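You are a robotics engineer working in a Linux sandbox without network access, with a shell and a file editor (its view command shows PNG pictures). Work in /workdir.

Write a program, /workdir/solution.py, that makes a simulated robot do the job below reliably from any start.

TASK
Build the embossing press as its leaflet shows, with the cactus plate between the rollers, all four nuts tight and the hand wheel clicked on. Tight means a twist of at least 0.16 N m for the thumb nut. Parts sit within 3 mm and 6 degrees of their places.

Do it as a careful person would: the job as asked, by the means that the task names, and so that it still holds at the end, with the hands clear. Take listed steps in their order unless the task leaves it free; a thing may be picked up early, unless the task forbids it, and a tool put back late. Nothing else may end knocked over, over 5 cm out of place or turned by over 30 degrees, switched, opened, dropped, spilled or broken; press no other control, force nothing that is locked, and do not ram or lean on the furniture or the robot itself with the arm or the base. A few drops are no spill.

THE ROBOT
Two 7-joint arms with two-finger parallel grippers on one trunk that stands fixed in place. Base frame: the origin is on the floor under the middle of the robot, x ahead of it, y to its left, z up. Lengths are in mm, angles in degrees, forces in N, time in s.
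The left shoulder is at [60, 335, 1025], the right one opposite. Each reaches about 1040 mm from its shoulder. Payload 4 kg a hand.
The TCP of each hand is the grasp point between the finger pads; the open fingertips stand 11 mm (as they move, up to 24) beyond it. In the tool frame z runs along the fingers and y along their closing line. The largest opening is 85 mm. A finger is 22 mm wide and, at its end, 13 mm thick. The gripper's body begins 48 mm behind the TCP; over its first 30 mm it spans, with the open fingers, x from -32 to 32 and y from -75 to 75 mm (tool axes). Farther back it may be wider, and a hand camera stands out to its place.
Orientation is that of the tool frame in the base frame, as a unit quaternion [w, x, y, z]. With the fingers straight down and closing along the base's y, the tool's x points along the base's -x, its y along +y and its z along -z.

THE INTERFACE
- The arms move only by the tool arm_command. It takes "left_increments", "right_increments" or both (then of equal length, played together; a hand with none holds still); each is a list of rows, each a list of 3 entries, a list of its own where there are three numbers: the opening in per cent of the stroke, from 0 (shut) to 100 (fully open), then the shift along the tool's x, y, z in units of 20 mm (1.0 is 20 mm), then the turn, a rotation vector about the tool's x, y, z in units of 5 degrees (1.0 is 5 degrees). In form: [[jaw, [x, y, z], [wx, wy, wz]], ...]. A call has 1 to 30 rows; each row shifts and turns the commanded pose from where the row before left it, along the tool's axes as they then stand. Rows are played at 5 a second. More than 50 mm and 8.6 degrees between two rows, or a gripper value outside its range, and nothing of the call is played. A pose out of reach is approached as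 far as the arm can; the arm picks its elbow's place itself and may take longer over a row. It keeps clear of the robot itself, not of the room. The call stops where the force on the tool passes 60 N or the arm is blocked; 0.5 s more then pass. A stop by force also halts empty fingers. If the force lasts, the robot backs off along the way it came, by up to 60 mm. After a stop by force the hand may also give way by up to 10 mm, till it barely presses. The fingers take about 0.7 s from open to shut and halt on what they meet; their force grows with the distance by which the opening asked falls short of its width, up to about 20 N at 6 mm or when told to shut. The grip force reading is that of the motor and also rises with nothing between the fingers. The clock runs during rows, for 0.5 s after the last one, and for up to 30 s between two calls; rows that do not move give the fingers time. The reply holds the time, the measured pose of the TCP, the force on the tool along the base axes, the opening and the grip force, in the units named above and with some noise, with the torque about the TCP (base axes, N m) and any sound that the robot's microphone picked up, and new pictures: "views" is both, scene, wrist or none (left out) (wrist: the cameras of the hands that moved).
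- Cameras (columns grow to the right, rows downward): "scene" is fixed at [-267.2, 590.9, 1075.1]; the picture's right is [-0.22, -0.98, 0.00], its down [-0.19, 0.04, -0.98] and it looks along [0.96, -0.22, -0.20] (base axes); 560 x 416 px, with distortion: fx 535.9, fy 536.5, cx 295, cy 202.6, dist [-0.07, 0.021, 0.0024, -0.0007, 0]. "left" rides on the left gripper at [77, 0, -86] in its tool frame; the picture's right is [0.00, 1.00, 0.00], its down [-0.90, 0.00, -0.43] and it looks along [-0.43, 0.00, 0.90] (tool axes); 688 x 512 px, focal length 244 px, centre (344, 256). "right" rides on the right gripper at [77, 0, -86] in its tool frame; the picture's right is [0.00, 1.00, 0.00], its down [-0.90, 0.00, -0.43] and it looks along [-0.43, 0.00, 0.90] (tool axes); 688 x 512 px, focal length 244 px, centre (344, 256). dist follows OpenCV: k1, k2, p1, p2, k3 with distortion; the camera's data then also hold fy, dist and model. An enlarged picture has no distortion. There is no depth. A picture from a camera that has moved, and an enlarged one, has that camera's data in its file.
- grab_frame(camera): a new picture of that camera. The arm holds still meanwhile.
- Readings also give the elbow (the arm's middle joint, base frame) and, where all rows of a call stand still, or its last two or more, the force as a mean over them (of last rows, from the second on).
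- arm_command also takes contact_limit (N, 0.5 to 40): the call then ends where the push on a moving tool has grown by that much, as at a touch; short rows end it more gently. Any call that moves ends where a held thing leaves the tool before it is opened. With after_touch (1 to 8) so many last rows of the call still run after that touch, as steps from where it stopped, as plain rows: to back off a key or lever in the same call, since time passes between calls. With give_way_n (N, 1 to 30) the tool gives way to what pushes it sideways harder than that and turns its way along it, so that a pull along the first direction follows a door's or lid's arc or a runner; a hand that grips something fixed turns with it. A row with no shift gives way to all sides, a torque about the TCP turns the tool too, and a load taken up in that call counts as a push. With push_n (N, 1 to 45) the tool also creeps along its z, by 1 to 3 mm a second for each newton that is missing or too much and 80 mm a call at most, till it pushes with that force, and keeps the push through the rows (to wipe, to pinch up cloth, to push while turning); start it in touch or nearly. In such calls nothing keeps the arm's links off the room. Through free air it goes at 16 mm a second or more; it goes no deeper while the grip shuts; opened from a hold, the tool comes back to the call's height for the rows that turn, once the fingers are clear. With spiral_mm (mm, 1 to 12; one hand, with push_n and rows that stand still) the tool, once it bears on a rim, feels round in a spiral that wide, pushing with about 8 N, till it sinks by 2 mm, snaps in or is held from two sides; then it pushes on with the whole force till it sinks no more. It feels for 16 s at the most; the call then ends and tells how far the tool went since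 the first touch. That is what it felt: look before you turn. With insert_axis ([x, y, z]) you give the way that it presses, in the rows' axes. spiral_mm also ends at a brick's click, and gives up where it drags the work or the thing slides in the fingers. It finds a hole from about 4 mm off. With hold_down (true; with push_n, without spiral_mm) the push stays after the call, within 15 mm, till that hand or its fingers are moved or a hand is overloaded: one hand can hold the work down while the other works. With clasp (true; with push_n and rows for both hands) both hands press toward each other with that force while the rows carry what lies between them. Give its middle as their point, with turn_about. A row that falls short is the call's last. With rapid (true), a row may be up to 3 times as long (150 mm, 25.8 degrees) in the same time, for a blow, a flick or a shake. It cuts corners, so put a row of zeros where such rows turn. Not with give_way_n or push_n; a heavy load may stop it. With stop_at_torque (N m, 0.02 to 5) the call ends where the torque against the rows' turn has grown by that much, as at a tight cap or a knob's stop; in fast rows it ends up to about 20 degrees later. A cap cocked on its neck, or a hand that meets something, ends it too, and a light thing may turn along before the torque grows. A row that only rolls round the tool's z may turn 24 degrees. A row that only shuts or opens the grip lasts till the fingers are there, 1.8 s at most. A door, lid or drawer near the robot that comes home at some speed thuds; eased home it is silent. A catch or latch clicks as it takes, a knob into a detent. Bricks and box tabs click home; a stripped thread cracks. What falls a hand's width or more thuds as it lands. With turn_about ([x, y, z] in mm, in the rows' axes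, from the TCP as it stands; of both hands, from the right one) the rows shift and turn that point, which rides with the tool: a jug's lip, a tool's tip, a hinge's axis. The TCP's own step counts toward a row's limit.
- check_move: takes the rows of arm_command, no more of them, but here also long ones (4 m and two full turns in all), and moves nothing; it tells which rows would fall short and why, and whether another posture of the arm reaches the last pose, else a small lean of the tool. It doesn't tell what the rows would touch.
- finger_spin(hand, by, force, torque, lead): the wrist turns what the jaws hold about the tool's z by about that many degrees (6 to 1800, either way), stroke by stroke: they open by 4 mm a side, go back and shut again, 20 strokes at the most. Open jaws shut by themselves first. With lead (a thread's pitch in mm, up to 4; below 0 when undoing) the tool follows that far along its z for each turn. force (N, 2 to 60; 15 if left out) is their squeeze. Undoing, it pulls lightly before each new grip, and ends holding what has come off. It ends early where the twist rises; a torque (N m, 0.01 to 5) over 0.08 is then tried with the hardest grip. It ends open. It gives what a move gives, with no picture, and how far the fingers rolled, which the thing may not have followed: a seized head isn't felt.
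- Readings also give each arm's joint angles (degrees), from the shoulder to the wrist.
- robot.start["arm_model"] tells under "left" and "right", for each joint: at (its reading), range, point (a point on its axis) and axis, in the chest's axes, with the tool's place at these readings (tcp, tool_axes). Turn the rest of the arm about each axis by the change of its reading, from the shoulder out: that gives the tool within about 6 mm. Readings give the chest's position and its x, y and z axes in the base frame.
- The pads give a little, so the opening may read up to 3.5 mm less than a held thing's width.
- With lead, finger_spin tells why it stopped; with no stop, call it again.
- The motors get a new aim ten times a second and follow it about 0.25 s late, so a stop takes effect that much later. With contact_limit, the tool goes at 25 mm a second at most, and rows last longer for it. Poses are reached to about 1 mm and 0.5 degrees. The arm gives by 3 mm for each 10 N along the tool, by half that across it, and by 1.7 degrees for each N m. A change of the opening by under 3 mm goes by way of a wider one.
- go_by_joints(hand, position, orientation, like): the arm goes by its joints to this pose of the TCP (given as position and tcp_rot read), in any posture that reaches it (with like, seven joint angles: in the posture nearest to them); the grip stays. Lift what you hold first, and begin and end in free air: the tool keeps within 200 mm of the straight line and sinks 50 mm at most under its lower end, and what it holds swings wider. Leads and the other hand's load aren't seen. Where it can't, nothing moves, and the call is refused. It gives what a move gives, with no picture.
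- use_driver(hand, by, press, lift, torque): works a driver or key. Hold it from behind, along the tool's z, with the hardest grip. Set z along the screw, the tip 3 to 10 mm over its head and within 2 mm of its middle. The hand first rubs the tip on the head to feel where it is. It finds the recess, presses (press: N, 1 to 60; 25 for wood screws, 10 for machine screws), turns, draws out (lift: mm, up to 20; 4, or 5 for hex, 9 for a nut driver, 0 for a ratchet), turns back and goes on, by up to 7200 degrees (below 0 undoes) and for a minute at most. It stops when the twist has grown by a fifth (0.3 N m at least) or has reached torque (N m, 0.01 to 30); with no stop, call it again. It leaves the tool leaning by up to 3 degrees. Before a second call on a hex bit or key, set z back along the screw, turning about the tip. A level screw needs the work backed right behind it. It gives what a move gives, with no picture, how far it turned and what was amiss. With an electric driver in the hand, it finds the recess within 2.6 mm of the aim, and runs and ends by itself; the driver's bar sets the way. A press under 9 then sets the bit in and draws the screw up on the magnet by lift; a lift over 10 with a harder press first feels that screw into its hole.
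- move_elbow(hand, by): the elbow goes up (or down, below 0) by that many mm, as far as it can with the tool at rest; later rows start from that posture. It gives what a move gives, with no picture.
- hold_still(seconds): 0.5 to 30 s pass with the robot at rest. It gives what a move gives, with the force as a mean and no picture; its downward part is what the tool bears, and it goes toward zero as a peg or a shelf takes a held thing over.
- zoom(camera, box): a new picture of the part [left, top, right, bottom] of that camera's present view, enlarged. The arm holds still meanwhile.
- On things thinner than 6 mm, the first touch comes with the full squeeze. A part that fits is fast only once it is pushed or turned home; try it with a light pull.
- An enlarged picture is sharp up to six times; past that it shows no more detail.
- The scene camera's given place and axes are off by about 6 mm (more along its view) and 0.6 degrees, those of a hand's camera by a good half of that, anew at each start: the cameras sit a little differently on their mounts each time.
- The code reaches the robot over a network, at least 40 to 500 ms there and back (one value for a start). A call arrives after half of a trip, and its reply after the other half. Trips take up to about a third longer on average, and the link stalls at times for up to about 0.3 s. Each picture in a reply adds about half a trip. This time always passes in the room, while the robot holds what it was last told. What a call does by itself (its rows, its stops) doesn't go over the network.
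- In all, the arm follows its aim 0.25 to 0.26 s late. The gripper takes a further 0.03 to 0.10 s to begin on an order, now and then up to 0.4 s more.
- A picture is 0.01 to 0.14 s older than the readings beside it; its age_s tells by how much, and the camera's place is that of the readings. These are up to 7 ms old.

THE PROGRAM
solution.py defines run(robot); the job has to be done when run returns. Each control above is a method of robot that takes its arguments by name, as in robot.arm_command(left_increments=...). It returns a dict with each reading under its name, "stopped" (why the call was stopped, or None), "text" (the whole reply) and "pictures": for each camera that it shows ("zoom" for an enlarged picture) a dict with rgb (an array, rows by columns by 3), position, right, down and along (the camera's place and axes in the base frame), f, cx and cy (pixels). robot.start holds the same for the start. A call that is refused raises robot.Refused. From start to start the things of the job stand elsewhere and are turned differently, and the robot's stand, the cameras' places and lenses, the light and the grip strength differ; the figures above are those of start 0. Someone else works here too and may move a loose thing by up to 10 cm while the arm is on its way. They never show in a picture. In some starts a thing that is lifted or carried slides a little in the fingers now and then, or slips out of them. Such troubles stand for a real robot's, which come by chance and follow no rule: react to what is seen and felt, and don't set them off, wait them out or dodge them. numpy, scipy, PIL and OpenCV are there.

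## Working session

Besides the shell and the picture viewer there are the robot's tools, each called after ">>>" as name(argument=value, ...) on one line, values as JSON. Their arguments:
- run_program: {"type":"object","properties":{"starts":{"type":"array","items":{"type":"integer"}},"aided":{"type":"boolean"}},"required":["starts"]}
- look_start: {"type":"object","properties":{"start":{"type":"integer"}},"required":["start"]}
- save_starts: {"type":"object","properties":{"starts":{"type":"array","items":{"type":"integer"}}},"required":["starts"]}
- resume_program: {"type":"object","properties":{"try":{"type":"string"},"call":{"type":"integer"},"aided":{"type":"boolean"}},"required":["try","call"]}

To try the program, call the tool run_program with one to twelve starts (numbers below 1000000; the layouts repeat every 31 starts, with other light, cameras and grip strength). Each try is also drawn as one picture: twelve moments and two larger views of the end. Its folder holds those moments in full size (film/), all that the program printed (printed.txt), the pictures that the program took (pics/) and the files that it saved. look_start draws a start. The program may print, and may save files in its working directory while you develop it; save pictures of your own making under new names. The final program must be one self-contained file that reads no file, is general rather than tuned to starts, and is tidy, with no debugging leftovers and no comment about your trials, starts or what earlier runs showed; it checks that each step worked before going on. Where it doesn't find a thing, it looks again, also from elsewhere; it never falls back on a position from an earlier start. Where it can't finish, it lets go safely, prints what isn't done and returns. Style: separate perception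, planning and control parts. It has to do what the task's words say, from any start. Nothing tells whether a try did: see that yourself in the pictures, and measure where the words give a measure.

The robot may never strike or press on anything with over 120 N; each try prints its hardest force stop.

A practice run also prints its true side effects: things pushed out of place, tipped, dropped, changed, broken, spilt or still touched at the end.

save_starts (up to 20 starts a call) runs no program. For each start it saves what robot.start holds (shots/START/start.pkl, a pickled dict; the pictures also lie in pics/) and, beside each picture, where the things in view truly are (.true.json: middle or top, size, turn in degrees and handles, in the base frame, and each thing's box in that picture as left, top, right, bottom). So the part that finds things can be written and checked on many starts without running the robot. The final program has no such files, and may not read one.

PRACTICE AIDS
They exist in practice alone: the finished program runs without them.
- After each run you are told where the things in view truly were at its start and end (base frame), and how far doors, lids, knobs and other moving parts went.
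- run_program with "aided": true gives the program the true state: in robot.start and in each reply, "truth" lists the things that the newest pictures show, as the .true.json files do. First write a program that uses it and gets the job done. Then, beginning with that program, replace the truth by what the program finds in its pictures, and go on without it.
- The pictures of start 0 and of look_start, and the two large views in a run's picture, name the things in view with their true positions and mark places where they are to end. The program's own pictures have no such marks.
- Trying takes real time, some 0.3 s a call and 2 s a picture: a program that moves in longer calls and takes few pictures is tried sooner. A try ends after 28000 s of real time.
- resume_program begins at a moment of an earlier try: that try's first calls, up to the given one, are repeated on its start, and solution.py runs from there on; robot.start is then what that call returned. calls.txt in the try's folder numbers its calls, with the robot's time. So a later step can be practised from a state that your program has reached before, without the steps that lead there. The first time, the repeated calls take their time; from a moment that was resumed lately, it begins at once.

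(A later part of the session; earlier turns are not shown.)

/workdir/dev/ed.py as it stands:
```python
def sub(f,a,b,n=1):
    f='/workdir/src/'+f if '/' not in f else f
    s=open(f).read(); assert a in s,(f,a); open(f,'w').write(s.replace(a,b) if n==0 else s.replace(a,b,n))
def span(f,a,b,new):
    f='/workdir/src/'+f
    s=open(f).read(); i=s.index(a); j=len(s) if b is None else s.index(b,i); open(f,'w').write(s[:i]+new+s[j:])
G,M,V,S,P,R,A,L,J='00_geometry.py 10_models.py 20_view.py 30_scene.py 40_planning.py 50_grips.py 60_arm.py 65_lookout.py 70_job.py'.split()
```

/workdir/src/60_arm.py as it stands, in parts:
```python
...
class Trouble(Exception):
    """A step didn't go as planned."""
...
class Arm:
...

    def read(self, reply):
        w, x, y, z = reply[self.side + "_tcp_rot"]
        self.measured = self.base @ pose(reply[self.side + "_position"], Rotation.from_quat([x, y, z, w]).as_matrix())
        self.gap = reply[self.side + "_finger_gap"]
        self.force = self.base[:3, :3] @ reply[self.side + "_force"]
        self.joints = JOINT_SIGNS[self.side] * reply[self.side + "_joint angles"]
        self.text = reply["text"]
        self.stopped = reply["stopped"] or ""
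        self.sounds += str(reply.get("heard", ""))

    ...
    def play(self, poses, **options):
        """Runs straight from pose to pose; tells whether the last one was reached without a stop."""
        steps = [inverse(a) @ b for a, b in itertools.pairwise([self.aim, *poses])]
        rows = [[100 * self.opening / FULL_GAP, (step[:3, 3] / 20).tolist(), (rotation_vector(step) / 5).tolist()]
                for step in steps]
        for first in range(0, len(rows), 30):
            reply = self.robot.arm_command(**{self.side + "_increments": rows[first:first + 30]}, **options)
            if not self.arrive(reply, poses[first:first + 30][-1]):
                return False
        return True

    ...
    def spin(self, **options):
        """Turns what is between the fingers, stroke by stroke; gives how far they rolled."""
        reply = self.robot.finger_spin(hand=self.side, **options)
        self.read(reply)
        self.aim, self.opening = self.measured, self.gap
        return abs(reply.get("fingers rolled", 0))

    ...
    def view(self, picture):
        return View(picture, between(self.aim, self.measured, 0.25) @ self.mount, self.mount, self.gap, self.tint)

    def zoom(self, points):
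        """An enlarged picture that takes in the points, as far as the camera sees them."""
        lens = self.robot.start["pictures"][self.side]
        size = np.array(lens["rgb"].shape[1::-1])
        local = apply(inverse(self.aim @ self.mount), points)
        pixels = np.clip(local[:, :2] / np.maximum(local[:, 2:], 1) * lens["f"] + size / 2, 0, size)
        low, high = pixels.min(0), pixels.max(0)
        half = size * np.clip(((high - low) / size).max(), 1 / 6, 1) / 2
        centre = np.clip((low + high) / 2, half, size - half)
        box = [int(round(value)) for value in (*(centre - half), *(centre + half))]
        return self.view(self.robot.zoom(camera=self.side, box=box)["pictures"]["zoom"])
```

```bash
cd /workdir; python3 - <<'EOF'
exec(open('dev/ed.py').read())
sub(A,'''    def read(self, reply):
''','''    def ask(self, control, **arguments):
        """Calls one of the robot's controls and gives the reply."""
        try:
            return control(**arguments)
        except self.robot.Refused as refusal:
            raise Trouble(f"the {self.side} arm's command was refused: {refusal}") from None

    def read(self, reply):
''')
sub(A,'''self.robot.arm_command(**{self.side + "_increments": rows[first:first + 30]}, **options)''','''self.ask(self.robot.arm_command, **{self.side + "_increments": rows[first:first + 30]}, **options)''')
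sub(A,'''self.robot.finger_spin(hand=self.side, **options)''','''self.ask(self.robot.finger_spin, hand=self.side, **options)''')
sub(A,'''self.view(self.robot.zoom(camera=self.side, box=box)["pictures"]["zoom"])''','''self.view(self.ask(self.robot.zoom, camera=self.side, box=box)["pictures"]["zoom"])''')
EOF
cat dev/stress.py; cat dev/resume.py
```

```text
import zlib as _zl
class _S: rng=None; budget=0; p=0.35; bars=True
_carry=Handler.carry
def _dev_carry(self,arm,goal):
    if arm.load and _S.budget>0 and _S.rng.random()<_S.p:
        stops=Routes(arm,goal,self.lookout.obstacles()).first()
        if stops:
            way=[arm.aim,*stops]; L=np.array([difference(a,b)[0]+difference(a,b)[1] for a,b in itertools.pairwise(way)])
            k=_S.rng.choice(len(L),p=L/L.sum()); _S.budget-=1
            for stop in stops[:k]: arm.go_by_joints(stop)
            j0,j1=arm.joints.copy(),Posture(arm.shoulder,stops[k]).joints
            e0=arm.aim[:3,3]-links(arm.shoulder,j0)[2][:3,3]
            at=lambda s: moved(links(arm.shoulder,j0+s*(j1-j0))[2],e0*(1-s))
            d=min(0.2,22/max(1,difference(way[k],way[k+1])[0]),6/max(1,difference(way[k],way[k+1])[1])); s=_S.rng.uniform(0,1-4*d)
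            if s*L[k]>8: arm.go_by_joints(at(s))
            poses=[at(s+i*d) for i in range(1,5)]; w=arm.load.width
            steps=[inverse(a)@b for a,b in itertools.pairwise([arm.aim,*poses])]
            rows=[[o,(t[:3,3]/20).tolist(),(rotation_vector(t)/5).tolist()] for t,o in zip(steps,[0,0]+[min(100,100*(w+12)/FULL_GAP)]*2)]
            try: arm.arrive(arm.robot.arm_command(**{arm.side+'_increments':rows}),poses[-1])
            except arm.robot.Refused as e: note('DEV refused',e); return _carry(self,arm,goal)
            note('DEVDROP',arm.load.kind.name,show(poses[2]@arm.load.hold)); arm.set_fingers(0)
            raise Trouble('dev drop: left the hand')
    return _carry(self,arm,goal)
Handler.carry=_dev_carry
def _bars(b):
    tips=0
    for trial in range(7):
        try:
            for arm in b.arms: b.free_hand(arm)
            bar=b.planner.choose(CAP_BAR); point=bar.position.copy(); bar=b.lookout.inspect(bar)
            if bar is None: b.lookout.hunt(CAP_BAR,point); continue
            note('BAR',show(bar.place),bar.is_on_edge)
            if bar.is_on_edge: tips+=1; b.draw_out(bar); continue
            if tips or trial>4 or b.planner.hindrance(bar): return
            tr=b.planner.staging(bar,next(b.planner.takes(bar)))
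            if not tr: return
            arm=tr.arm; opts=[]
            for yaw,roll in itertools.product(range(0,360,30),(66,-66)):
                place=pose(tr.place[:3,3],rotation(yaw*Z))@turn(X,roll)@(np.eye(4) if (tr.leave.tool@tr.hold)[2,2]>0 else turn(X,180)); tool=place@inverse(tr.hold)
                tool=moved(tool,(3-height_over_bench(tool,hand_boxes(30)))*Z); P=Posture(arm.shoulder,tool)
                if P.spare>4 and arm_room(arm,P.joints)>15 and min(b.lookout.obstacles().clearance(t,hand_boxes(85),10) for t in(tool,tool@shift(z=-42)))>6: opts.append((-P.spare,yaw,roll,tool))
            if not opts: return
            tool=min(opts,key=lambda o:o[:3])[3]
            b.handler.take(bar,tr); b.handler.carry(arm,tool); note('BARDROP',show(tool@tr.hold))
            arm.load.opening=30; arm.load=None; arm.set_fingers(30); arm.move(arm.aim@shift(z=-42),20); arm.set_fingers(85.4)
            b.scene.things.append(Thing(CAP_BAR,pose([*(tool@tr.hold)[:2,3],5],rotation(heading((tool@tr.hold)[:3,0])*Z)),1.0,1.0))
        except Trouble as t: print('dev',t)
def run(robot):
    _S.rng=np.random.default_rng(_zl.crc32(robot.start['pictures']['scene']['rgb'].tobytes()))
    b=Builder(robot); b.lookout.find_press(); b.lookout.survey()
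    if _S.bars: _bars(b)
    _S.budget=9
    b.work()
    if not b.open_steps(): b.centre_plate()
    b.stand_down(); b.report()
import sys,glob,os,pickle,base64,zlib
d=sorted(glob.glob(f'/workdir/runs/{sys.argv[1]}' if '_' in sys.argv[1] else f'/workdir/runs/*_start{sys.argv[1]}'))[-1]; n=int(sys.argv[2])
blob=base64.b64encode(zlib.compress(open(f'{d}/state{n:03d}.pkl','rb').read())).decode()
open('/tmp/resume_extra.py','w').write(f'''
def run(robot):
    import base64,zlib
    robot._n={n}
    b=restore(robot,_pk.loads(zlib.decompress(base64.b64decode("{blob}")))); b.work(); b.stand_down(); b.report()
''')
os.system('python3 /workdir/dev/build.py /tmp/resume_extra.py'); print(os.path.basename(d),n)
```

```bash
cd /workdir && ls && ls dev src && wc -l src/* && ls runs | tail -30
```

```text
dev
pics
runs
shots
solution.py
src
start0
view
dev:
base.py
build.py
cal.py
cal12.pkl
drops.py
dropstat.py
ed.py
evalplan.py
evalscene.py
frames.pkl
grips.py
l.sh
lib.py
log.py
map.py
meas.py
ov.py
plan.py
refused.py
resume.py
s.py
sheet.py
stress.py
v.py
why.py
why2.py
zs.py

src:
00_geometry.py
10_models.py
20_view.py
30_scene.py
40_planning.py
50_grips.py
60_arm.py
65_lookout.py
70_job.py
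   225 src/00_geometry.py
   278 src/10_models.py
   270 src/20_view.py
   526 src/30_scene.py
   297 src/40_planning.py
   471 src/50_grips.py
   168 src/60_arm.py
   199 src/65_lookout.py
   432 src/70_job.py
  2866 total
027_start150
027_start151
027_start155
027_start156
027_start157
027_start159
028_start160
028_start161
028_start162
028_start164
028_start165
028_start166
028_start167
028_start168
028_start169
028_start170
028_start171
028_start176
029_start160
029_start168
029_start169
029_start170
029_start173
029_start174
029_start175
029_start177
029_start178
029_start179
029_start180
029_start181
```

```bash
cd /workdir && cat src/00_geometry.py src/10_models.py
```

```text
"""Builds the embossing press of the leaflet with a two-armed robot.

The file has five parts: geometry, the models of the things, perception, planning and control.
Lengths are in mm and angles in degrees. A pose is a 4 x 4 matrix. Once the press's frame has been
found, all is given in its axes: x to the right as seen from its front, y to its back and z up from
the bench top.
"""
import collections
import functools
import itertools
from dataclasses import dataclass, replace

import cv2
import numpy as np
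from scipy.sparse.csgraph import dijkstra
from scipy.spatial import ConvexHull
from scipy.spatial.transform import Rotation

# ======================================================================================
# Geometry
# ======================================================================================

X, Y, Z = np.eye(3)
SIGNS = (1, -1)


def unit(vectors):
    return vectors / (np.linalg.norm(vectors, axis=-1, keepdims=True) + 1e-12)


def length(vector):
    return float(np.linalg.norm(vector))


def pose(origin=(0, 0, 0), axes=np.eye(3)):
    """A pose, or a stack of poses from stacked axes."""
    matrix = np.zeros(np.shape(axes)[:-2] + (4, 4))
    matrix[..., :3, :3], matrix[..., :3, 3], matrix[..., 3, 3] = axes, origin, 1
    return matrix


def shift(x=0.0, y=0.0, z=0.0):
    return pose((x, y, z))


def rotation(vector):
    """The matrix of a rotation vector given in degrees."""
    return cv2.Rodrigues(np.radians(np.asarray(vector, float)))[0]


def rotation_vector(matrix):
    return Rotation.from_matrix(matrix[:3, :3]).as_rotvec(degrees=True)


def turn(axis, degrees):
    return pose(axes=rotation(axis * degrees))


def inverse(matrix):
    return pose(-matrix[:3, 3] @ matrix[:3, :3], matrix[:3, :3].T)


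def apply(matrix, points):
    return np.asarray(points, float) @ matrix[:3, :3].T + matrix[:3, 3]


def moved(matrix, offset):
    return pose(matrix[:3, 3] + offset, matrix[:3, :3])


def dot(a, b):
    return (a * b).sum(-1)


def arctan(y, x):
    return np.degrees(np.arctan2(y, x))


def angle(a, b):
    return arctan(np.linalg.norm(np.cross(a, b), axis=-1), dot(a, b))


def swing(a, b):
    """The shortest rotation, as a vector in degrees, that takes direction a to direction b."""
    return unit(np.cross(a, b)) * angle(a, b)


def upright(up):
    """A rotation that turns one of a thing's axes upward."""
    return rotation(swing(up, Z) if up[2] > -0.5 else 180 * X)


def heading(vector):
    return arctan(vector[..., 1], vector[..., 0])


def pointing(direction, camera_side):
    """The tool's axes with the fingers along a direction and the camera toward a side."""
    y = unit(np.cross(direction, camera_side))
    return np.stack([np.cross(y, direction), y, direction], -1)


def level(azimuth):
    radians = np.radians(azimuth)
    return np.stack([np.cos(radians), np.sin(radians), 0 * radians], -1)


def difference(a, b):
    """How far apart two poses are, in mm and in degrees."""
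    return length(a[:3, 3] - b[:3, 3]), length(rotation_vector(a[:3, :3].T @ b[:3, :3]))


def between(a, b, share):
    """The pose at a share of the straight way from a to b."""
    step = inverse(a) @ b
    return a @ pose(share * step[:3, 3], rotation(share * rotation_vector(step)))


def interpolate(start, goal, stride, arc=6.0):
    """Evenly spaced poses after start up to goal, no farther apart than the stride and the arc."""
    distance, degrees = difference(start, goal)
    count = int(np.ceil(max(1, distance / stride, degrees / arc)))
    return [between(start, goal, (k + 1) / count) for k in range(count)]


class Shape:
    """A rigid thing made of convex pieces, with the edges that a camera sees on it."""

    def __init__(self, spacing=3.0):
        self.spacing = spacing
        self.pieces, self.faces, self.colours, self.barrels = [], [], [], []
        self.points, self.tangents = np.zeros((0, 3)), np.zeros((0, 3))

    def piece(self, corners, colour):
        corners = np.array(corners, float)
        self.pieces.append(corners)
        self.faces.append(np.unique(ConvexHull(corners).equations.round(5), axis=0))
        self.colours.append(colour)
        return self

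    def _edge(self, points, tangents):
        self.points = np.vstack([self.points, points])
        self.tangents = np.vstack([self.tangents, np.broadcast_to(tangents, points.shape)])

    def _along(self, a, b):
        count = max(1, round(length(b - a) / self.spacing) - 1)
        return a + np.linspace(0, 1, count + 2)[1:-1, None] * (b - a)

    def line(self, *corners):
        for a, b in itertools.pairwise(np.array(corners, float)):
            self._edge(self._along(a, b), unit(b - a))
        return self

    def ring(self, centre, axis, radius):
        spokes = self._spokes(axis, max(12, round(6.3 * radius / self.spacing)))
        self._edge(centre + radius * spokes, np.cross(axis, spokes))
        return self

    @staticmethod
    def _spokes(axis, count):
        angles = np.arange(count) * 2 * np.pi / count
        return np.outer(np.cos(angles), np.roll(axis, 1)) + np.outer(np.sin(angles), np.roll(axis, 2))

    def box(self, xs, ys, zs, colour, edges=True):
        corners = np.array(list(itertools.product(xs, ys, zs)), float)
        for a, b in itertools.combinations(corners, 2):
            if edges and np.count_nonzero(a - b) == 1:
                self.line(a, b)
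        return self.piece(corners, colour)

    def cylinder(self, centre, axis, radius, span, colour, rims=(True, True)):
        ends = [np.array(centre, float) + s * axis for s in span]
        for end, rim in zip(ends, rims):
            if rim:
                self.ring(end, axis, radius)
        self.barrels.append((self._along(*ends), axis, radius))
        return self.piece(np.vstack([end + radius * self._spokes(axis, 16) for end in ends]), colour)

    def corners(self):
        return np.vstack(self.pieces)

    def cloud(self):
        """Points all over the surface."""
        patches = []
        for corners in self.pieces:
            for a, b, c in corners[ConvexHull(corners).simplices]:
                count = int(max(length(a - b), length(b - c), length(c - a)) / self.spacing) + 2
                s, t = np.indices((count, count)).reshape(2, -1) / (count - 1)
                patches.append((a + np.outer(s, b - a) + np.outer(t, c - a))[s + t < 1.001])
        points = np.vstack([self.corners, *patches])
        return points[np.unique(np.round(points / self.spacing), axis=0, return_index=True)[1]]

    def _planes(self):
        most = max(len(faces) for faces in self.faces)
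        return np.array([np.resize(faces, (most, 4)) for faces in self.faces])

    def encloses(self, points, depth):
        """Which points lie at least so deep within one of the pieces."""
        return (self._planes[..., :3] @ points.T + self._planes[..., 3:] < -depth).all(1).any(0)

    def hides(self, points, eye, margin=-0.25):
        """Which points the shape, grown by the margin, hides from the eye."""
        normals, offsets = self._planes[..., :3], self._planes[..., 3:] - margin
        near, far = normals @ points.T + offsets, (normals @ eye)[..., None] + offsets
        crossing = near / (near - far + 1e-9)
        enters = np.where(far < near, crossing, 0).max(1)
        leaves = np.where(far > near, crossing, 1).min(1)
        return (np.maximum(enters, 0) < np.minimum(leaves, 1)).any(0)

    def edges(self, eye):
        """Points and tangents of the edges and outlines that are in view of the eye."""
        points, tangents = [self.points], [self.tangents]
        for spine, axis, radius in self.barrels:
            out = eye - spine[0] - axis * ((eye - spine[0]) @ axis)
            lean = min(1.0, radius / length(out))
            for sign in SIGNS:
                spoke = lean * unit(out) + sign * np.sqrt(1 - lean ** 2) * np.cross(axis, unit(out))
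                points.append(spine + radius * spoke)
                tangents.append(np.broadcast_to(axis, spine.shape))
        points, tangents = np.vstack(points), np.vstack(tangents)
        seen = ~self.hides(points, eye)
        return points[seen], tangents[seen]


# ======================================================================================
# Models of the things
# ======================================================================================

# The frame is bolted to the bench, so the bench's edges are given in the press's axes. Walls stand
# at its right end and behind it.
BENCH_HEIGHT = 740.0
BENCH_FRONT, BENCH_BACK, BENCH_RIGHT = -135.0, 360.0, 396.0
PRESS_FLOORS = (10, 30, 48, 66, 84)
STUDS = [(x, y) for y in (40, -40) for x in (-29, 29)]


def frame_shape():
    shape = Shape(6.0).box((-100, 100), (-50.3, 50.3), (0, 10), "teal")
    for s in SIGNS:
        shape.box((100 * s, 120 * s), (-12, 12), (0, 4.5), "teal", edges=False)
        shape.box((36 * s, 80 * s), (-14, 14), (10, 43), "teal")
        for x in (44, 72):
            shape.cylinder((x * s, 0, 0), Z, 2.5, (43, 48.6), "steel", (False, False))
        for t in SIGNS:
            shape.box((10.4 * s, 42 * s), (34 * t, 46 * t), (10, 75), "teal")
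            shape.cylinder((29 * s, 40 * t, 0), Z, 3, (75, 96), "steel", (False, False))
    return shape


def block_shape():
    shape = Shape(2.5).box((-10, 10), (-6.4, 6.4), (-16, 5.5), "gold", edges=False)
    for s in SIGNS:
        shape.box((-14, 14), (6.4 * s, 9.5 * s), (-15, 5.5), "gold", edges=False)
        cheek = [(5.3, 5.5), (5.3, 13), (7.2, 16)]
        shape.piece([(x * s, y, z) for x, z in cheek + [(10, 16), (10, 5.5)] for y in (-9.5, 9.5)], "gold")
        for x, half, z in ((7.2, 9.5, 16), (5.3, 9.5, 13), (10, 6.4, 16), (10, 6.4, -14.7)):
            shape.line((x * s, -half, z), (x * s, half, z))
        shape.line((-5.3, 9.5 * s, 5.5), (5.3, 9.5 * s, 5.5))
        for t in SIGNS:
            shape.box((10 * s, 14 * s), (6.4 * t, 9.5 * t), (5.5, 16), "gold", edges=False)
            shape.line(*[(x * s, 9.5 * t, z) for x, z in cheek + [(14, 16), (14, -13)]])
            shape.line((14 * s, 9.5 * t, 16), (14 * s, 6.4 * t, 16), (14 * s, 6.4 * t, -13))
            shape.line((14 * s, 6.4 * t, 16), (10 * s, 6.4 * t, 16))
            shape.line((14 * s, 7.2 * t, -14.5), (14 * s, 8.7 * t, -14.5))
    return shape


def roller_shape(colour, front_end):
    shape = Shape().cylinder((0, 0, 0), Y, 13, (-28.5, 28.5), colour, (False, False))
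    shape.ring(-30 * Y, Y, 11.5).ring(30 * Y, Y, 11.5)
    shape.cylinder((0, 0, 0), Y, 5, (30, 53), "steel", (False, True))
    shape.cylinder((0, 0, 0), Y, 5, (max(front_end, -56), -30), "steel", (True, False))
    if front_end < -56:
        shape.cylinder((0, 0, 0), Y, 4, (front_end + 1.5, -56), "steel", (False, False))
        shape.ring(front_end * Y, Y, 2.6)
    return shape


def slab_shape(size, colour, holes=(), radius=0.0):
    shape = Shape().box(*[(-s / 2, s / 2) for s in size], colour)
    for x, s in itertools.product(holes, SIGNS):
        shape.ring(np.array([x, 0, s * size[2] / 2]), Z, radius)
    return shape


def nut_shape():
    shape = Shape(2.0).cylinder((0, 0, 0), Z, 12.2, (-2.2, 6.2), "black")
    shape.cylinder((0, 0, 0), Z, 11.2, (6.2, 7), "black", (False, True))
    shape.cylinder((0, 0, 0), Z, 8.1, (-7, -2.2), "black", (True, False))
    return shape.ring(7 * Z, Z, 3.4).ring(-7 * Z, Z, 3.4)


def wheel_shape():
    shape = Shape().cylinder((0, 0, 0), Y, 27.5, (-5.3, 5.3), "red", (False, False))
    shape.cylinder((0, 0, 0), Y, 25.8, (-7.1, 7.1), "red").barrels.pop()
    shape.cylinder((0, 0, 0), Y, 10, (7.1, 14.75), "red", (False, True))
    return shape.ring(14.75 * Y, Y, 4.5)


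def board_shape():
    """The neighbouring kit's board, with room for the cacti and blossoms that stand on it."""
    shape = Shape(8.0).box((-60, 60), (-85, 85), (-10, 10), "wood")
    for spans in (((-56, 56), (-76, -9), (10, 29)), ((-46, 46), (12, 91), (10, 72)), ((-46, 8), (18, 83), (72, 90)),
                  ((35, 45), (15, 87), (72, 97)), ((35, 45), (34, 70), (97, 114))):
        shape.box(*spans, None, edges=False)
    return shape


def leaflet_shape():
    shape = Shape(10.0).line((-210, 46, 80), (-210, 0, 0), (210, 0, 0), (210, 46, 80))
    return shape.piece([(x, y, z) for x in (-210, 210) for y, z in ((-2, 0), (151, 265), (200, 0))], "white")


@dataclass(frozen=True)
class Pinch:
    """A pair of faces that the pads can bear on: their normal, the width between them and their extent.

    The grip may be moved along the faces to each of the offsets. The bite is how far the fingertips
    reach past the point that they aim at.
    """
    axis: int
    width: float
    spans: tuple
    offsets: tuple = ((0, 0, 0),)
    least_bite: float = -8.0


@dataclass(eq=False)
class Kind:
    """A kind of thing, modelled as it sits in the press.

    girth: the least width of a patch of its colour that is worth a closer look.
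    rests: the ways it can lie, the usual one first, as its upward axis and its middle's height.
    flips: the axes about which a half turn leaves it the same; round_axis: any turn does.
    near_flip: an axis about which a half turn leaves it only nearly the same.
    leans: upward axes with which it falls onto its usual side when it is let go.
    """
    name: str
    shape: Shape
    colour: str
    girth: float
    rests: list
    count: int = 1
    pinches: tuple = ()
    flips: tuple = ()
    round_axis: np.ndarray = None
    near_flip: np.ndarray = None
    leans: tuple = ()
    headings: tuple = (-180, 180)

    def radius(self):
        shown = [corners for corners, colour in zip(self.shape.pieces, self.shape.colours) if colour]
        return float(np.linalg.norm(np.vstack(shown), axis=1).max())

    def symmetries(self):
        flips = [np.eye(4)] + [turn(axis, 180) for axis in self.flips]
        if self.round_axis is None:
            return np.array(flips)
        return np.array([flip @ turn(self.round_axis, a) for flip in flips for a in range(0, 360, 15)])

    def lowest(self, place):
        """How far the thing's lowest point is above the bench."""
        return float(apply(place, self.shape.corners)[:, 2].min())

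    def settled(self, place):
        """Where the thing comes to rest if it is let go just over the bench."""
        ups = np.vstack([(place @ self.symmetries)[:, :3, :3] @ up for up, _ in self.rests])
        place = pose(place[:3, 3], rotation(swing(ups[ups[:, 2].argmax()], Z)) @ place[:3, :3])
        return moved(place, -self.lowest(place) * Z)

    def nearest(self, place, other):
        """The pose that puts the thing at the same place and is turned least from another pose."""
        same = min(place @ self.symmetries, key=lambda turned: difference(turned, other)[1])
        if self.round_axis is None:
            return same
        tilt = swing(other[:3, :3] @ self.round_axis, same[:3, :3] @ self.round_axis)
        return pose(same[:3, 3], rotation(tilt) @ other[:3, :3])

    def squared(self, place):
        """The same place, with a round thing's x axis turned level."""
        if self.round_axis is None or abs(place[2, :3] @ self.round_axis) > 0.999:
            return place
        level_x = unit(np.cross(place[:3, :3] @ self.round_axis, Z)) @ place[:3, :3]
        return place @ turn(self.round_axis, arctan(level_x @ np.cross(self.round_axis, X), level_x @ X))


FRAME = frame_shape()
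UNKNOWN_LEFT = Shape(15.0).box((-600, -340), (-100, 110), (0, 135), None, edges=False)
UNKNOWN_BACK_LEFT = Shape(15.0).box((-900, -400), (130, BENCH_BACK), (0, 265), None, edges=False)
UNKNOWN_BACK = Shape(15.0).box((-400, BENCH_RIGHT), (130, BENCH_BACK), (0, 265), None, edges=False)


def spread(axis, *distances):
    return tuple(tuple(d * axis) for d in sorted({sign * d for d in distances for sign in SIGNS}))


ROLLER_PINCH = Pinch(0, 26, ((0, 0), (-28, 28), (-4, 4)), spread(Y, 0, 8, 16), 4)
BLOCK = Kind("bearing block", block_shape(), "gold", 10, [(Z, 16), (Y, 9.5), (X, 14), (-Z, 16)], 4,
             (Pinch(1, 19, ((-14, 14), (0, 0), (-15, 16))), Pinch(0, 28, ((0, 0), (-9.5, 9.5), (-15, 16)))), (Z,),
             near_flip=X)
STEEL_ROLLER = Kind("steel roller", roller_shape("steel", -72), "steel", 15, [(Z, 21), (Z, 13)], 1,
                    (ROLLER_PINCH,), round_axis=Y, near_flip=Z)
BLACK_ROLLER = Kind("black roller", roller_shape("black", -53), "black", 17, [(Z, 21), (Z, 13)], 1,
                    (ROLLER_PINCH,), (Z,), Y)
FEED_TABLE = Kind("feed table", slab_shape((80, 54, 6), "slate", (-14, 14), 3.5), "slate", 17, [(Z, 3)], 2,
                  (Pinch(1, 54, ((-40, 40), (0, 0), (-3, 3)), spread(X, 0, 7, 14, 24)),
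                   Pinch(0, 80, ((0, 0), (-27, 27), (-3, 3)), spread(Y, 0, 8, 16))), (X, Y, Z))
PLATE = Kind("cactus plate", slab_shape((170, 52, 6), "cream"), "cream", 24, [(Z, 19), (Z, 3)], 1,
             (Pinch(1, 52, ((-85, 85), (0, 0), (-3, 3)), spread(X, 0, 20, 40, 58, 66)),))
CAP_BAR = Kind("cap bar", slab_shape((84, 16, 10), "gold", (-29, 29), 3.6), "gold", 7, [(Z, 5), (Y, 8)], 2,
               (Pinch(1, 16, ((-42, 42), (0, 0), (-5, 5)), spread(X, 0, 10, 20, 28)),
                Pinch(2, 10, ((-42, 42), (-8, 8), (0, 0)), spread(X, 0, 20))), (X, Y, Z),
               leans=(rotation(40 * X) @ Z,))
NUT = Kind("thumb nut", nut_shape(), "black", 9, [(Z, 7), (X, 12.2), (-Z, 7)], 4,
           (Pinch(0, 24, ((0, 0), (-4, 4), (-2, 6)), spread(Y, 0, 4, 8)),), round_axis=Z, near_flip=X)
WHEEL = Kind("hand wheel", wheel_shape(), "red", 9, [(Z, 31), (Z, 27.5), (Y, 7.1), (-Y, 14.75)], 1,
             (Pinch(0, 55, ((0, 0), (-6, 6), (-7, 7)), spread(Y, 0, 5, 9), 4),), round_axis=Y, near_flip=Z)
PARTS = [PLATE, WHEEL, BLACK_ROLLER, FEED_TABLE, CAP_BAR, BLOCK, NUT, STEEL_ROLLER]
LEAFLET = Kind("leaflet", leaflet_shape(), "white", 0, [(Z, 0)], 2)
BOARD = Kind("garden board", board_shape(), "wood", 45, [(Z, 10)], headings=(-9, 10))


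@dataclass(eq=False)
class Step:
    """A step of the leaflet. The part comes in straight, first meets the press at the entry and is last
    looked at from the standoff; both are distances from its seat."""
    name: str
    kind: Kind
    seat: np.ndarray
    entry: float
    standoff: float
    way_in: tuple = (0, 0, -1)

    @property
    def way(self):
        return np.array(self.way_in, float)


SIDES = (("back", 40), ("front", -40))
ENDS = (("right", 58), ("left", -58))
STEPS = [*[Step(f"lower {side} block", BLOCK, shift(0, y, 26), 65, 74) for side, y in SIDES],
         Step("steel roller", STEEL_ROLLER, shift(0, 0, 36.5), 10.5, 52),
         *[Step(f"upper {side} block", BLOCK, shift(0, y, 58), 33, 42) for side, y in SIDES],
         *[Step(f"{end} feed table", FEED_TABLE, shift(x, 0, 46), 5.6, 15) for end, x in ENDS],
         Step("cactus plate", PLATE, shift(0, 0, 52.5), 2, 32),
         Step("black roller", BLACK_ROLLER, shift(0, 0, 68.5), 10.5, 20),
         *[Step(f"{side} cap bar", CAP_BAR, shift(0, y, 80), 21, 28) for side, y in SIDES],
         *[Step(f"thumb nut {k + 1}", NUT, shift(x, y, 92), 11, 19) for k, (x, y) in enumerate(STUDS)],
         Step("hand wheel", WHEEL, shift(0, -70.75, 36.5), 16, 24, (0, 1, 0))]


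# The hand, in the tool's axes.

CAMERA = pose((77, 0, -86), np.array([[0, 1, 0], [-0.9022, 0, -0.4313], [-0.4313, 0, 0.9022]]).T)
FULL_GAP = 85.4


def fingertip(gap):
    """How far beyond the grasp point the fingertips stand at this opening."""
    return np.sqrt(57.15 ** 2 - (gap / 2 - 4.9) ** 2) - 32.0


@functools.cache
def hand_boxes(gap):
    """The fingers, the gripper and the arm's last links as boxes: pairs of a pose and half sizes."""
    def box(xs, ys, zs):
        spans = np.array([xs, ys, zs], float)
        return pose(spans.mean(1)), abs(spans[:, 1] - spans[:, 0]) / 2

    def link(start, end, half_x, half_thickness):
        start, end = np.array([0, *start], float), np.array([0, *end], float)
        along = unit(end - start)
        return (pose((start + end) / 2, np.array([X, np.cross(along, X), along]).T),
                np.array([half_x, half_thickness, length(end - start) / 2]))

    tip, half = fingertip(gap), gap / 2
    boxes = []
    for s in SIGNS:
        boxes += [box((-11, 11), (half * s, (half + 8) * s), (tip - 38, tip)),
                  box((-11, 11), ((half + 6) * s, (half + 13.5) * s), (tip - 45, tip - 4)),
                  box((-14, 14), ((half + 4) * s, (half + 32) * s), (tip - 60, tip - 40)),
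                  link(((half + 8) * s, tip - 43), (12.7 * s, -83), 19.5, 6),
                  box((-14, 14), (min(half + 20, 58) * s, 76 * s), (-97, -34))]
    return boxes + [box((-32, 32), (-40, 40), (-90, -47)),
                    box((-41, 41), (-41, 41), (-128, -76)),
                    box((-56, -38), (-16, 16), (-114, -75)),
                    box((38, 102), (-18, 18), (-128, -75)),
                    box((-48, 90), (-48, 48), (-250, -128))]


@functools.cache
def hand_shape(gap):
    """What the hand's own camera sees of the gripper."""
    shape = Shape().box((-21, 21), (-30, 30), (-88, -45), "hand", edges=False)
    for place, half in hand_boxes(gap)[:10]:
        shape.piece(apply(place, list(itertools.product(*zip(-half, half)))), "hand")
    return shape
```

```bash
cd /workdir && cat src/20_view.py
```

```text
# ======================================================================================
# Perception: pictures and model fitting
# ======================================================================================

class View:
    """A picture, its camera's pose and its colour cast. A hand's camera has a mount, its pose in the tool's axes."""

    def __init__(self, picture, camera, mount=None, gap=FULL_GAP, tint=np.zeros(2)):
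        self.pose, self.mount, self.gap, self.tint = camera, mount, gap, tint
        self.focal = float(picture["f"])
        self.centre = np.array([picture["cx"], picture["cy"]]) - 0.5
        self.rgb = np.asarray(picture["rgb"])
        self.size = np.array(self.rgb.shape[1::-1])
        if "dist" in picture:
            lens = np.array([[self.focal, 0, self.centre[0]], [0, self.focal, self.centre[1]], [0, 0, 1]])
            self.rgb = cv2.undistort(self.rgb, lens, np.array(picture["dist"], float))
        self.colours = None

    @property
    def eye(self):
        return self.pose[:3, 3]

    def log(self):
        return cv2.GaussianBlur(np.log(self.rgb.astype(np.float32) + 10), (0, 0), 0.9)

    def project(self, points):
        local = apply(inverse(self.pose), points)
        return local[..., :2] / np.maximum(local[..., 2:], 1.0) * self.focal + self.centre

    def pixel_size(self, point):
        return (point - self.eye) @ self.pose[:3, 2] / self.focal

    @property
    def bench_pixel(self):
        """The size of a pixel on the bench, in the middle of the picture."""
        return self.pixel_size(self.cast(self.size / 2, 0))

    def slide(self, point, height):
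        """The point at a height over the bench that the camera sees in the same place as this one."""
        return self.cast(self.project(point), height)

    def cast(self, pixels, height):
        """Where the rays through the pixels meet a level plane."""
        flat = (np.asarray(pixels, float) - self.centre) / self.focal
        rays = np.concatenate([flat, np.ones_like(flat[..., :1])], -1) @ self.pose[:3, :3].T
        return self.eye + rays * (height - self.eye[2]) / np.minimum(rays[..., 2:], -1e-3)

    def sample(self, image, points, outside=0.0):
        pixels = self.project(points).astype(np.float32)
        rows = pixels.reshape(len(pixels), -1, 2)
        values = cv2.remap(image, rows, None, cv2.INTER_LINEAR, borderValue=(outside,) * 3)
        return values.reshape(pixels.shape[:-1] + image.shape[2:])

    def outline(self, shape, place, colour=None):
        """The shape's pieces, of one colour or all, as polygons in the picture."""
        polygons = []
        for corners, own in zip(shape.pieces, shape.colours):
            if colour in (None, own):
                pixels = np.clip(self.project(apply(place, corners)), -9000, 9000)
                polygons.append(cv2.convexHull(pixels.astype(np.float32))[:, 0])
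        return polygons

    def clear(self):
        """1 where the picture shows the room and 0 where it shows the hand itself."""
        if self.mount is None:
            return np.ones(self.size[::-1], np.float32)
        hand = covered(self, [(hand_shape(round(self.gap)), self.pose @ inverse(self.mount))])
        reach = 2 * round(self.focal * 0.012) + 1
        return 1 - cv2.dilate(hand, np.ones((reach, reach), np.uint8))


def paint(polygons, size, origin=0.0):
    image = np.zeros(size[::-1], np.uint8)
    for polygon in polygons:
        cv2.fillConvexPoly(image, np.round((polygon - origin) * 8).astype(np.int32), 1, cv2.LINE_8, 3)
    return image.astype(np.float32)


def covered(view, solids):
    """1 where the view shows one of the solids, given as pairs of a shape and a pose."""
    return paint([polygon for shape, place in solids for polygon in view.outline(shape, place)], view.size)


SEARCH = np.linspace(-1, 1, 41)


def edge_candidates(view, shape, place, reach, blockers):
    """Looks for the picture's edges across each of the shape's, within reach.

    Gives the shape's edge points, the directions across them and, for each step of the search, the
    offset in mm of the edge found there and its clarity, which is 0 where there is none.
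    """
    points, tangents = shape.edges(apply(inverse(place), view.eye))
    points, tangents = apply(place, points), tangents @ place[:3, :3].T
    across = np.cross(tangents, unit(points - view.eye))
    keep = np.linalg.norm(across, axis=1) > 0.25
    if keep.any():
        keep &= view.sample(view.clear, points) > 0.99
    for other, other_place in blockers:
        local = inverse(other_place)
        keep &= ~other.hides(apply(local, points), apply(local, view.eye), margin=0.3)
    points, tangents, across = points[keep], tangents[keep], unit(across[keep])
    if not len(points):
        return points, across, *np.zeros((2, 0, len(SEARCH)))

    pixel = max(view.pixel_size(place[:3, 3]), 0.12)
    step = max(reach, 4 * pixel) * (SEARCH[1] - SEARCH[0])
    span = max(1, round(1.2 * pixel / step))
    steps = np.arange(-21 - span, 22 + span) * step
    sideways = np.array([-1, 0, 1]) * min(2 * pixel, shape.spacing / 3)
    grid = (points[:, None, None] + steps[None, :, None, None] * across[:, None, None]
            + sideways[None, None, :, None] * tangents[:, None, None])
    profile = view.sample(view.log, grid, np.nan).mean(2)
    contrast = np.nan_to_num(np.linalg.norm(profile[:, 2 * span:] - profile[:, :-2 * span], axis=2))
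    before, top, after = contrast[:, :-2], contrast[:, 1:-1], contrast[:, 2:]
    vertex = np.clip((before - after) / (2 * (before - 2 * top + after) - 1e-9), -1, 1)
    offsets = steps[span + 1:-span - 1] + step * vertex
    strength = np.maximum(top - 0.04, 0) * ((top > before) & (top >= after))
    return points, across, offsets, strength / (strength + 0.2)


@dataclass
class Fit:
    place: np.ndarray
    support: float
    count: int
    mount: np.ndarray


READING_SLACK = np.array([0.6, 0.6, 0.6, 0.08, 0.08, 0.08])
MOUNT_SLACK = np.array([3.0, 3.0, 4.0, 0.7, 0.7, 0.7])
FREE = (30, 30, 30, 30, 30, 30)
LEVEL = (30, 30, 0.2, 0.2, 0.2, 30)
ON_BENCH = (30, 30, 0.001, 0.001, 0.001, 30)


def nudge(state):
    return pose(state[:3], rotation(state[3:]))


def likelihoods(offsets, clarity, expected, width):
    return clarity * np.exp(-0.5 * ((offsets - expected[:, None]) / width[:, None]) ** 2)


def vote(rows, offsets, clarity, slack, reach, noise):
    """The shift of the shape, within reach and slack, that brings most of its edges onto the picture's."""
    width = np.maximum(reach / 8, noise)
    stations = np.linspace(-reach, reach, 17)
    table = np.array([likelihoods(offsets, clarity, np.full(len(rows), s), width).max(1) for s in stations])
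    trials = np.array(list(itertools.product(*[stations[2:-2] if s > reach / 2 else [0.0] for s in slack[:3]])))
    expected = np.round(trials @ rows[:, :3].T * 8 / reach).astype(int) + 8
    votes = table[np.clip(expected, 0, 16), np.arange(len(rows))].sum(1)
    return trials[(votes * (1 - 0.05 * np.linalg.norm(trials, axis=1) / reach)).argmax()]


def fit(shape, guess, views, reaches, slack=FREE, axes=np.eye(3), blockers=(), calibrate=False):
    """Moves the shape from the guess till its edges lie on those of the pictures.

    The slack tells how far, in mm and degrees along the given axes, the guess may be off. With
    several views each camera's pose may give within the noise of its reading; with calibrate, the
    seat of the camera on its mount is found too. The support is the share of edges that were found.
    """
    def jacobian(points, across, origin, frame):
        return np.hstack([across @ frame, np.radians(np.cross(points - origin, across) @ frame)])

    def placed():
        return pose(guess[:3, 3] + axes @ state[0, :3], rotation(axes @ state[0, 3:]) @ guess[:3, :3])

    slacks = np.array([slack, MOUNT_SLACK if calibrate else [1e-3] * 6]
                      + [READING_SLACK if len(views) > 1 else [1e-3] * 6] * len(views), float)
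    stiffness, state = slacks.ravel() ** -2, np.zeros(slacks.shape)
    support, count = 0.0, 0
    for stage, reach in enumerate(reaches):
        place, terms = placed(), []
        for k, view in enumerate(views):
            recorded = view.pose
            view.pose = recorded @ nudge(state[1] + state[2 + k])
            points, across, offsets, clarity = edge_candidates(view, shape, place, reach, blockers)
            rows = np.zeros((len(points), *state.shape))
            rows[:, 0] = jacobian(points, across, place[:3, 3], axes)
            rows[:, 1] = rows[:, 2 + k] = -jacobian(points, across, view.eye, view.pose[:3, :3])
            noise = np.full(len(points), max(0.35, 0.8 * view.pixel_size(place[:3, 3])))
            terms.append((rows.reshape(len(points), state.size), offsets, clarity, noise))
            view.pose = recorded
        rows, offsets, clarity, noise = (np.concatenate(column) for column in zip(*terms))
        step, count = np.zeros(state.size), len(rows)
        if stage == 0 and reach > 2 and count:
            step[:3] = vote(rows, offsets, clarity, slack, reach, noise)
        for share in (0.35, 0.3, 0.25, 0.2, 0.15, 0.12):
            width = np.maximum(share * reach, noise)
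            shares = likelihoods(offsets, clarity ** 2, rows @ step, width)
            total = shares.sum(1) + 1e-9
            weights = total / (total + 0.05) / width ** 2
            step = np.linalg.solve(rows.T @ (rows * weights[:, None]) + np.diag(stiffness),
                                   rows.T @ (weights * (shares * offsets).sum(1) / total) - stiffness * state.ravel())
        state += step.reshape(state.shape)
        found = likelihoods(offsets, np.minimum(3 * clarity, 1), rows @ step, 1.3 * noise)
        support = found.max(1, initial=0).sum() / (count + 3)
    return Fit(placed(), float(support), count, nudge(state[1]))


def teal_pixels(view):
    red, green, blue = np.moveaxis(view.log, 2, 0)
    return ((green - red > 0.22) & (blue - red > 0.15) & (green - blue > -0.15)).astype(np.float32)


def find_frame(views, base):
    """The rough pose of the press's frame, with its front toward the robot's base, or None."""
    cell = 5.0
    xs, ys = np.meshgrid(np.arange(100, 1150, cell), np.arange(-900, 900, cell), indexing="ij")
    layers = []
    for height in (8, 35):
        points = apply(base, np.stack([xs, ys, np.full_like(xs, BENCH_HEIGHT + height)], -1))
        teal = sum(view.sample(teal_pixels(view) * view.clear, points) for view in views)
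        seen = sum(view.sample(view.clear, points) for view in views)
        layers.append(((teal - 2 * (seen - teal)) / np.maximum(seen, 1.5)).astype(np.float32))
    u, v = (np.indices((51, 51)) - 25) * cell
    best = (0.25, None)
    for yaw in range(0, 180, 3):
        x, y = abs(rotation(-yaw * Z)[:2, :2] @ [u.ravel(), v.ravel()]).reshape(2, 51, 51)
        sections = [(x < 100) & (y < 50), (x > 36) & (x < 80) & (y < 14) | (x > 10) & (x < 42) & (abs(y - 40) < 6)]
        score = sum(share * cv2.filter2D(layer, -1, section / section.sum())
                    for share, layer, section in zip((0.7, 0.3), layers, sections))
        peak = np.unravel_index(score.argmax(), score.shape)
        if score[peak] > best[0]:
            best = (score[peak], shift(xs[peak], ys[peak], BENCH_HEIGHT) @ turn(Z, yaw))
    place = best[1]
    if place is None:
        return None
    if place[:2, 1] @ place[:2, 3] < 0:
        place = place @ turn(Z, 180)
    fits = [fit(FRAME, base @ place @ turn(Z, yaw), [view], (10, 5, 3, 2), ON_BENCH)
            for yaw in (-3, 0, 3) for view in views]
    return max(fits, key=lambda found: found.support * min(found.count, 300)).place


def find_mount(views, blockers):
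    """Fits the frame near the origin and the camera's seat on its mount together, searching more or less widely."""
    reaches = (48, 36, 24, 16, 12, 8, 6, 4, 2, 1, 1)
    fits = [fit(FRAME, np.eye(4), views, reaches[k:], ON_BENCH, blockers=blockers, calibrate=True)
            for k in (0, 1, 2, 4)]
    return max(fits, key=lambda found: found.support)


PRESS_SLACK = (2.5, 2.5, 0.6, 0.1, 0.1, 0.4)
SEAT_SLACK = (2, 2, 1, 2, 2, 2)
JUST_TAKEN = (2.5, 0.6, 0.7, 0.7, 0.5, 0.7)
CARRIED = (0.5, 0.3, 0.5, 0.3, 0.3, 0.3)
SLID = (2.0, 0.4, 12.0, 0.7, 8.0, 0.7)


def find_in_hand(shape, tool, hold, view, slack, blockers):
    """Fits a held thing near its hold, its pose in the tool's axes, or else where it may have slid or swung to."""
    guess, closing = tool @ hold, tool[:3, 1]
    axes = pointing(unit(closing * closing[2] - Z), tool[:3, 0])
    best = fit(shape, guess, [view], (2.5, 1.5, 1), slack, tool[:3, :3], blockers)
    sunk = np.clip((best.place - guess)[:3, 3] @ axes[:, 2], 0, 2.4)
    if best.support > 0.8 and sunk < 1.2:
        return best
    pads = tool @ shift(z=fingertip(view.gap) - 8)
    slid = [fit(shape, pads @ turn(Y, a) @ inverse(pads) @ guess, [view], (12, 6, 3, 1.5, 1), SLID, axes, blockers)
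            for a in (0, -7, 7, -15, 15, -25, 25)]
    slid = max(slid, key=lambda found: found.support * min(found.count, best.count))
    note("   slid", show(inverse(guess) @ slid.place), slid.support, slid.count, "firm", best.support, best.count)
    gain = slid.support * min(slid.count, best.count) - (best.support + 0.12 - 0.05 * sunk) * best.count
    return slid if gain > 0 and slid.count > 20 else best
```

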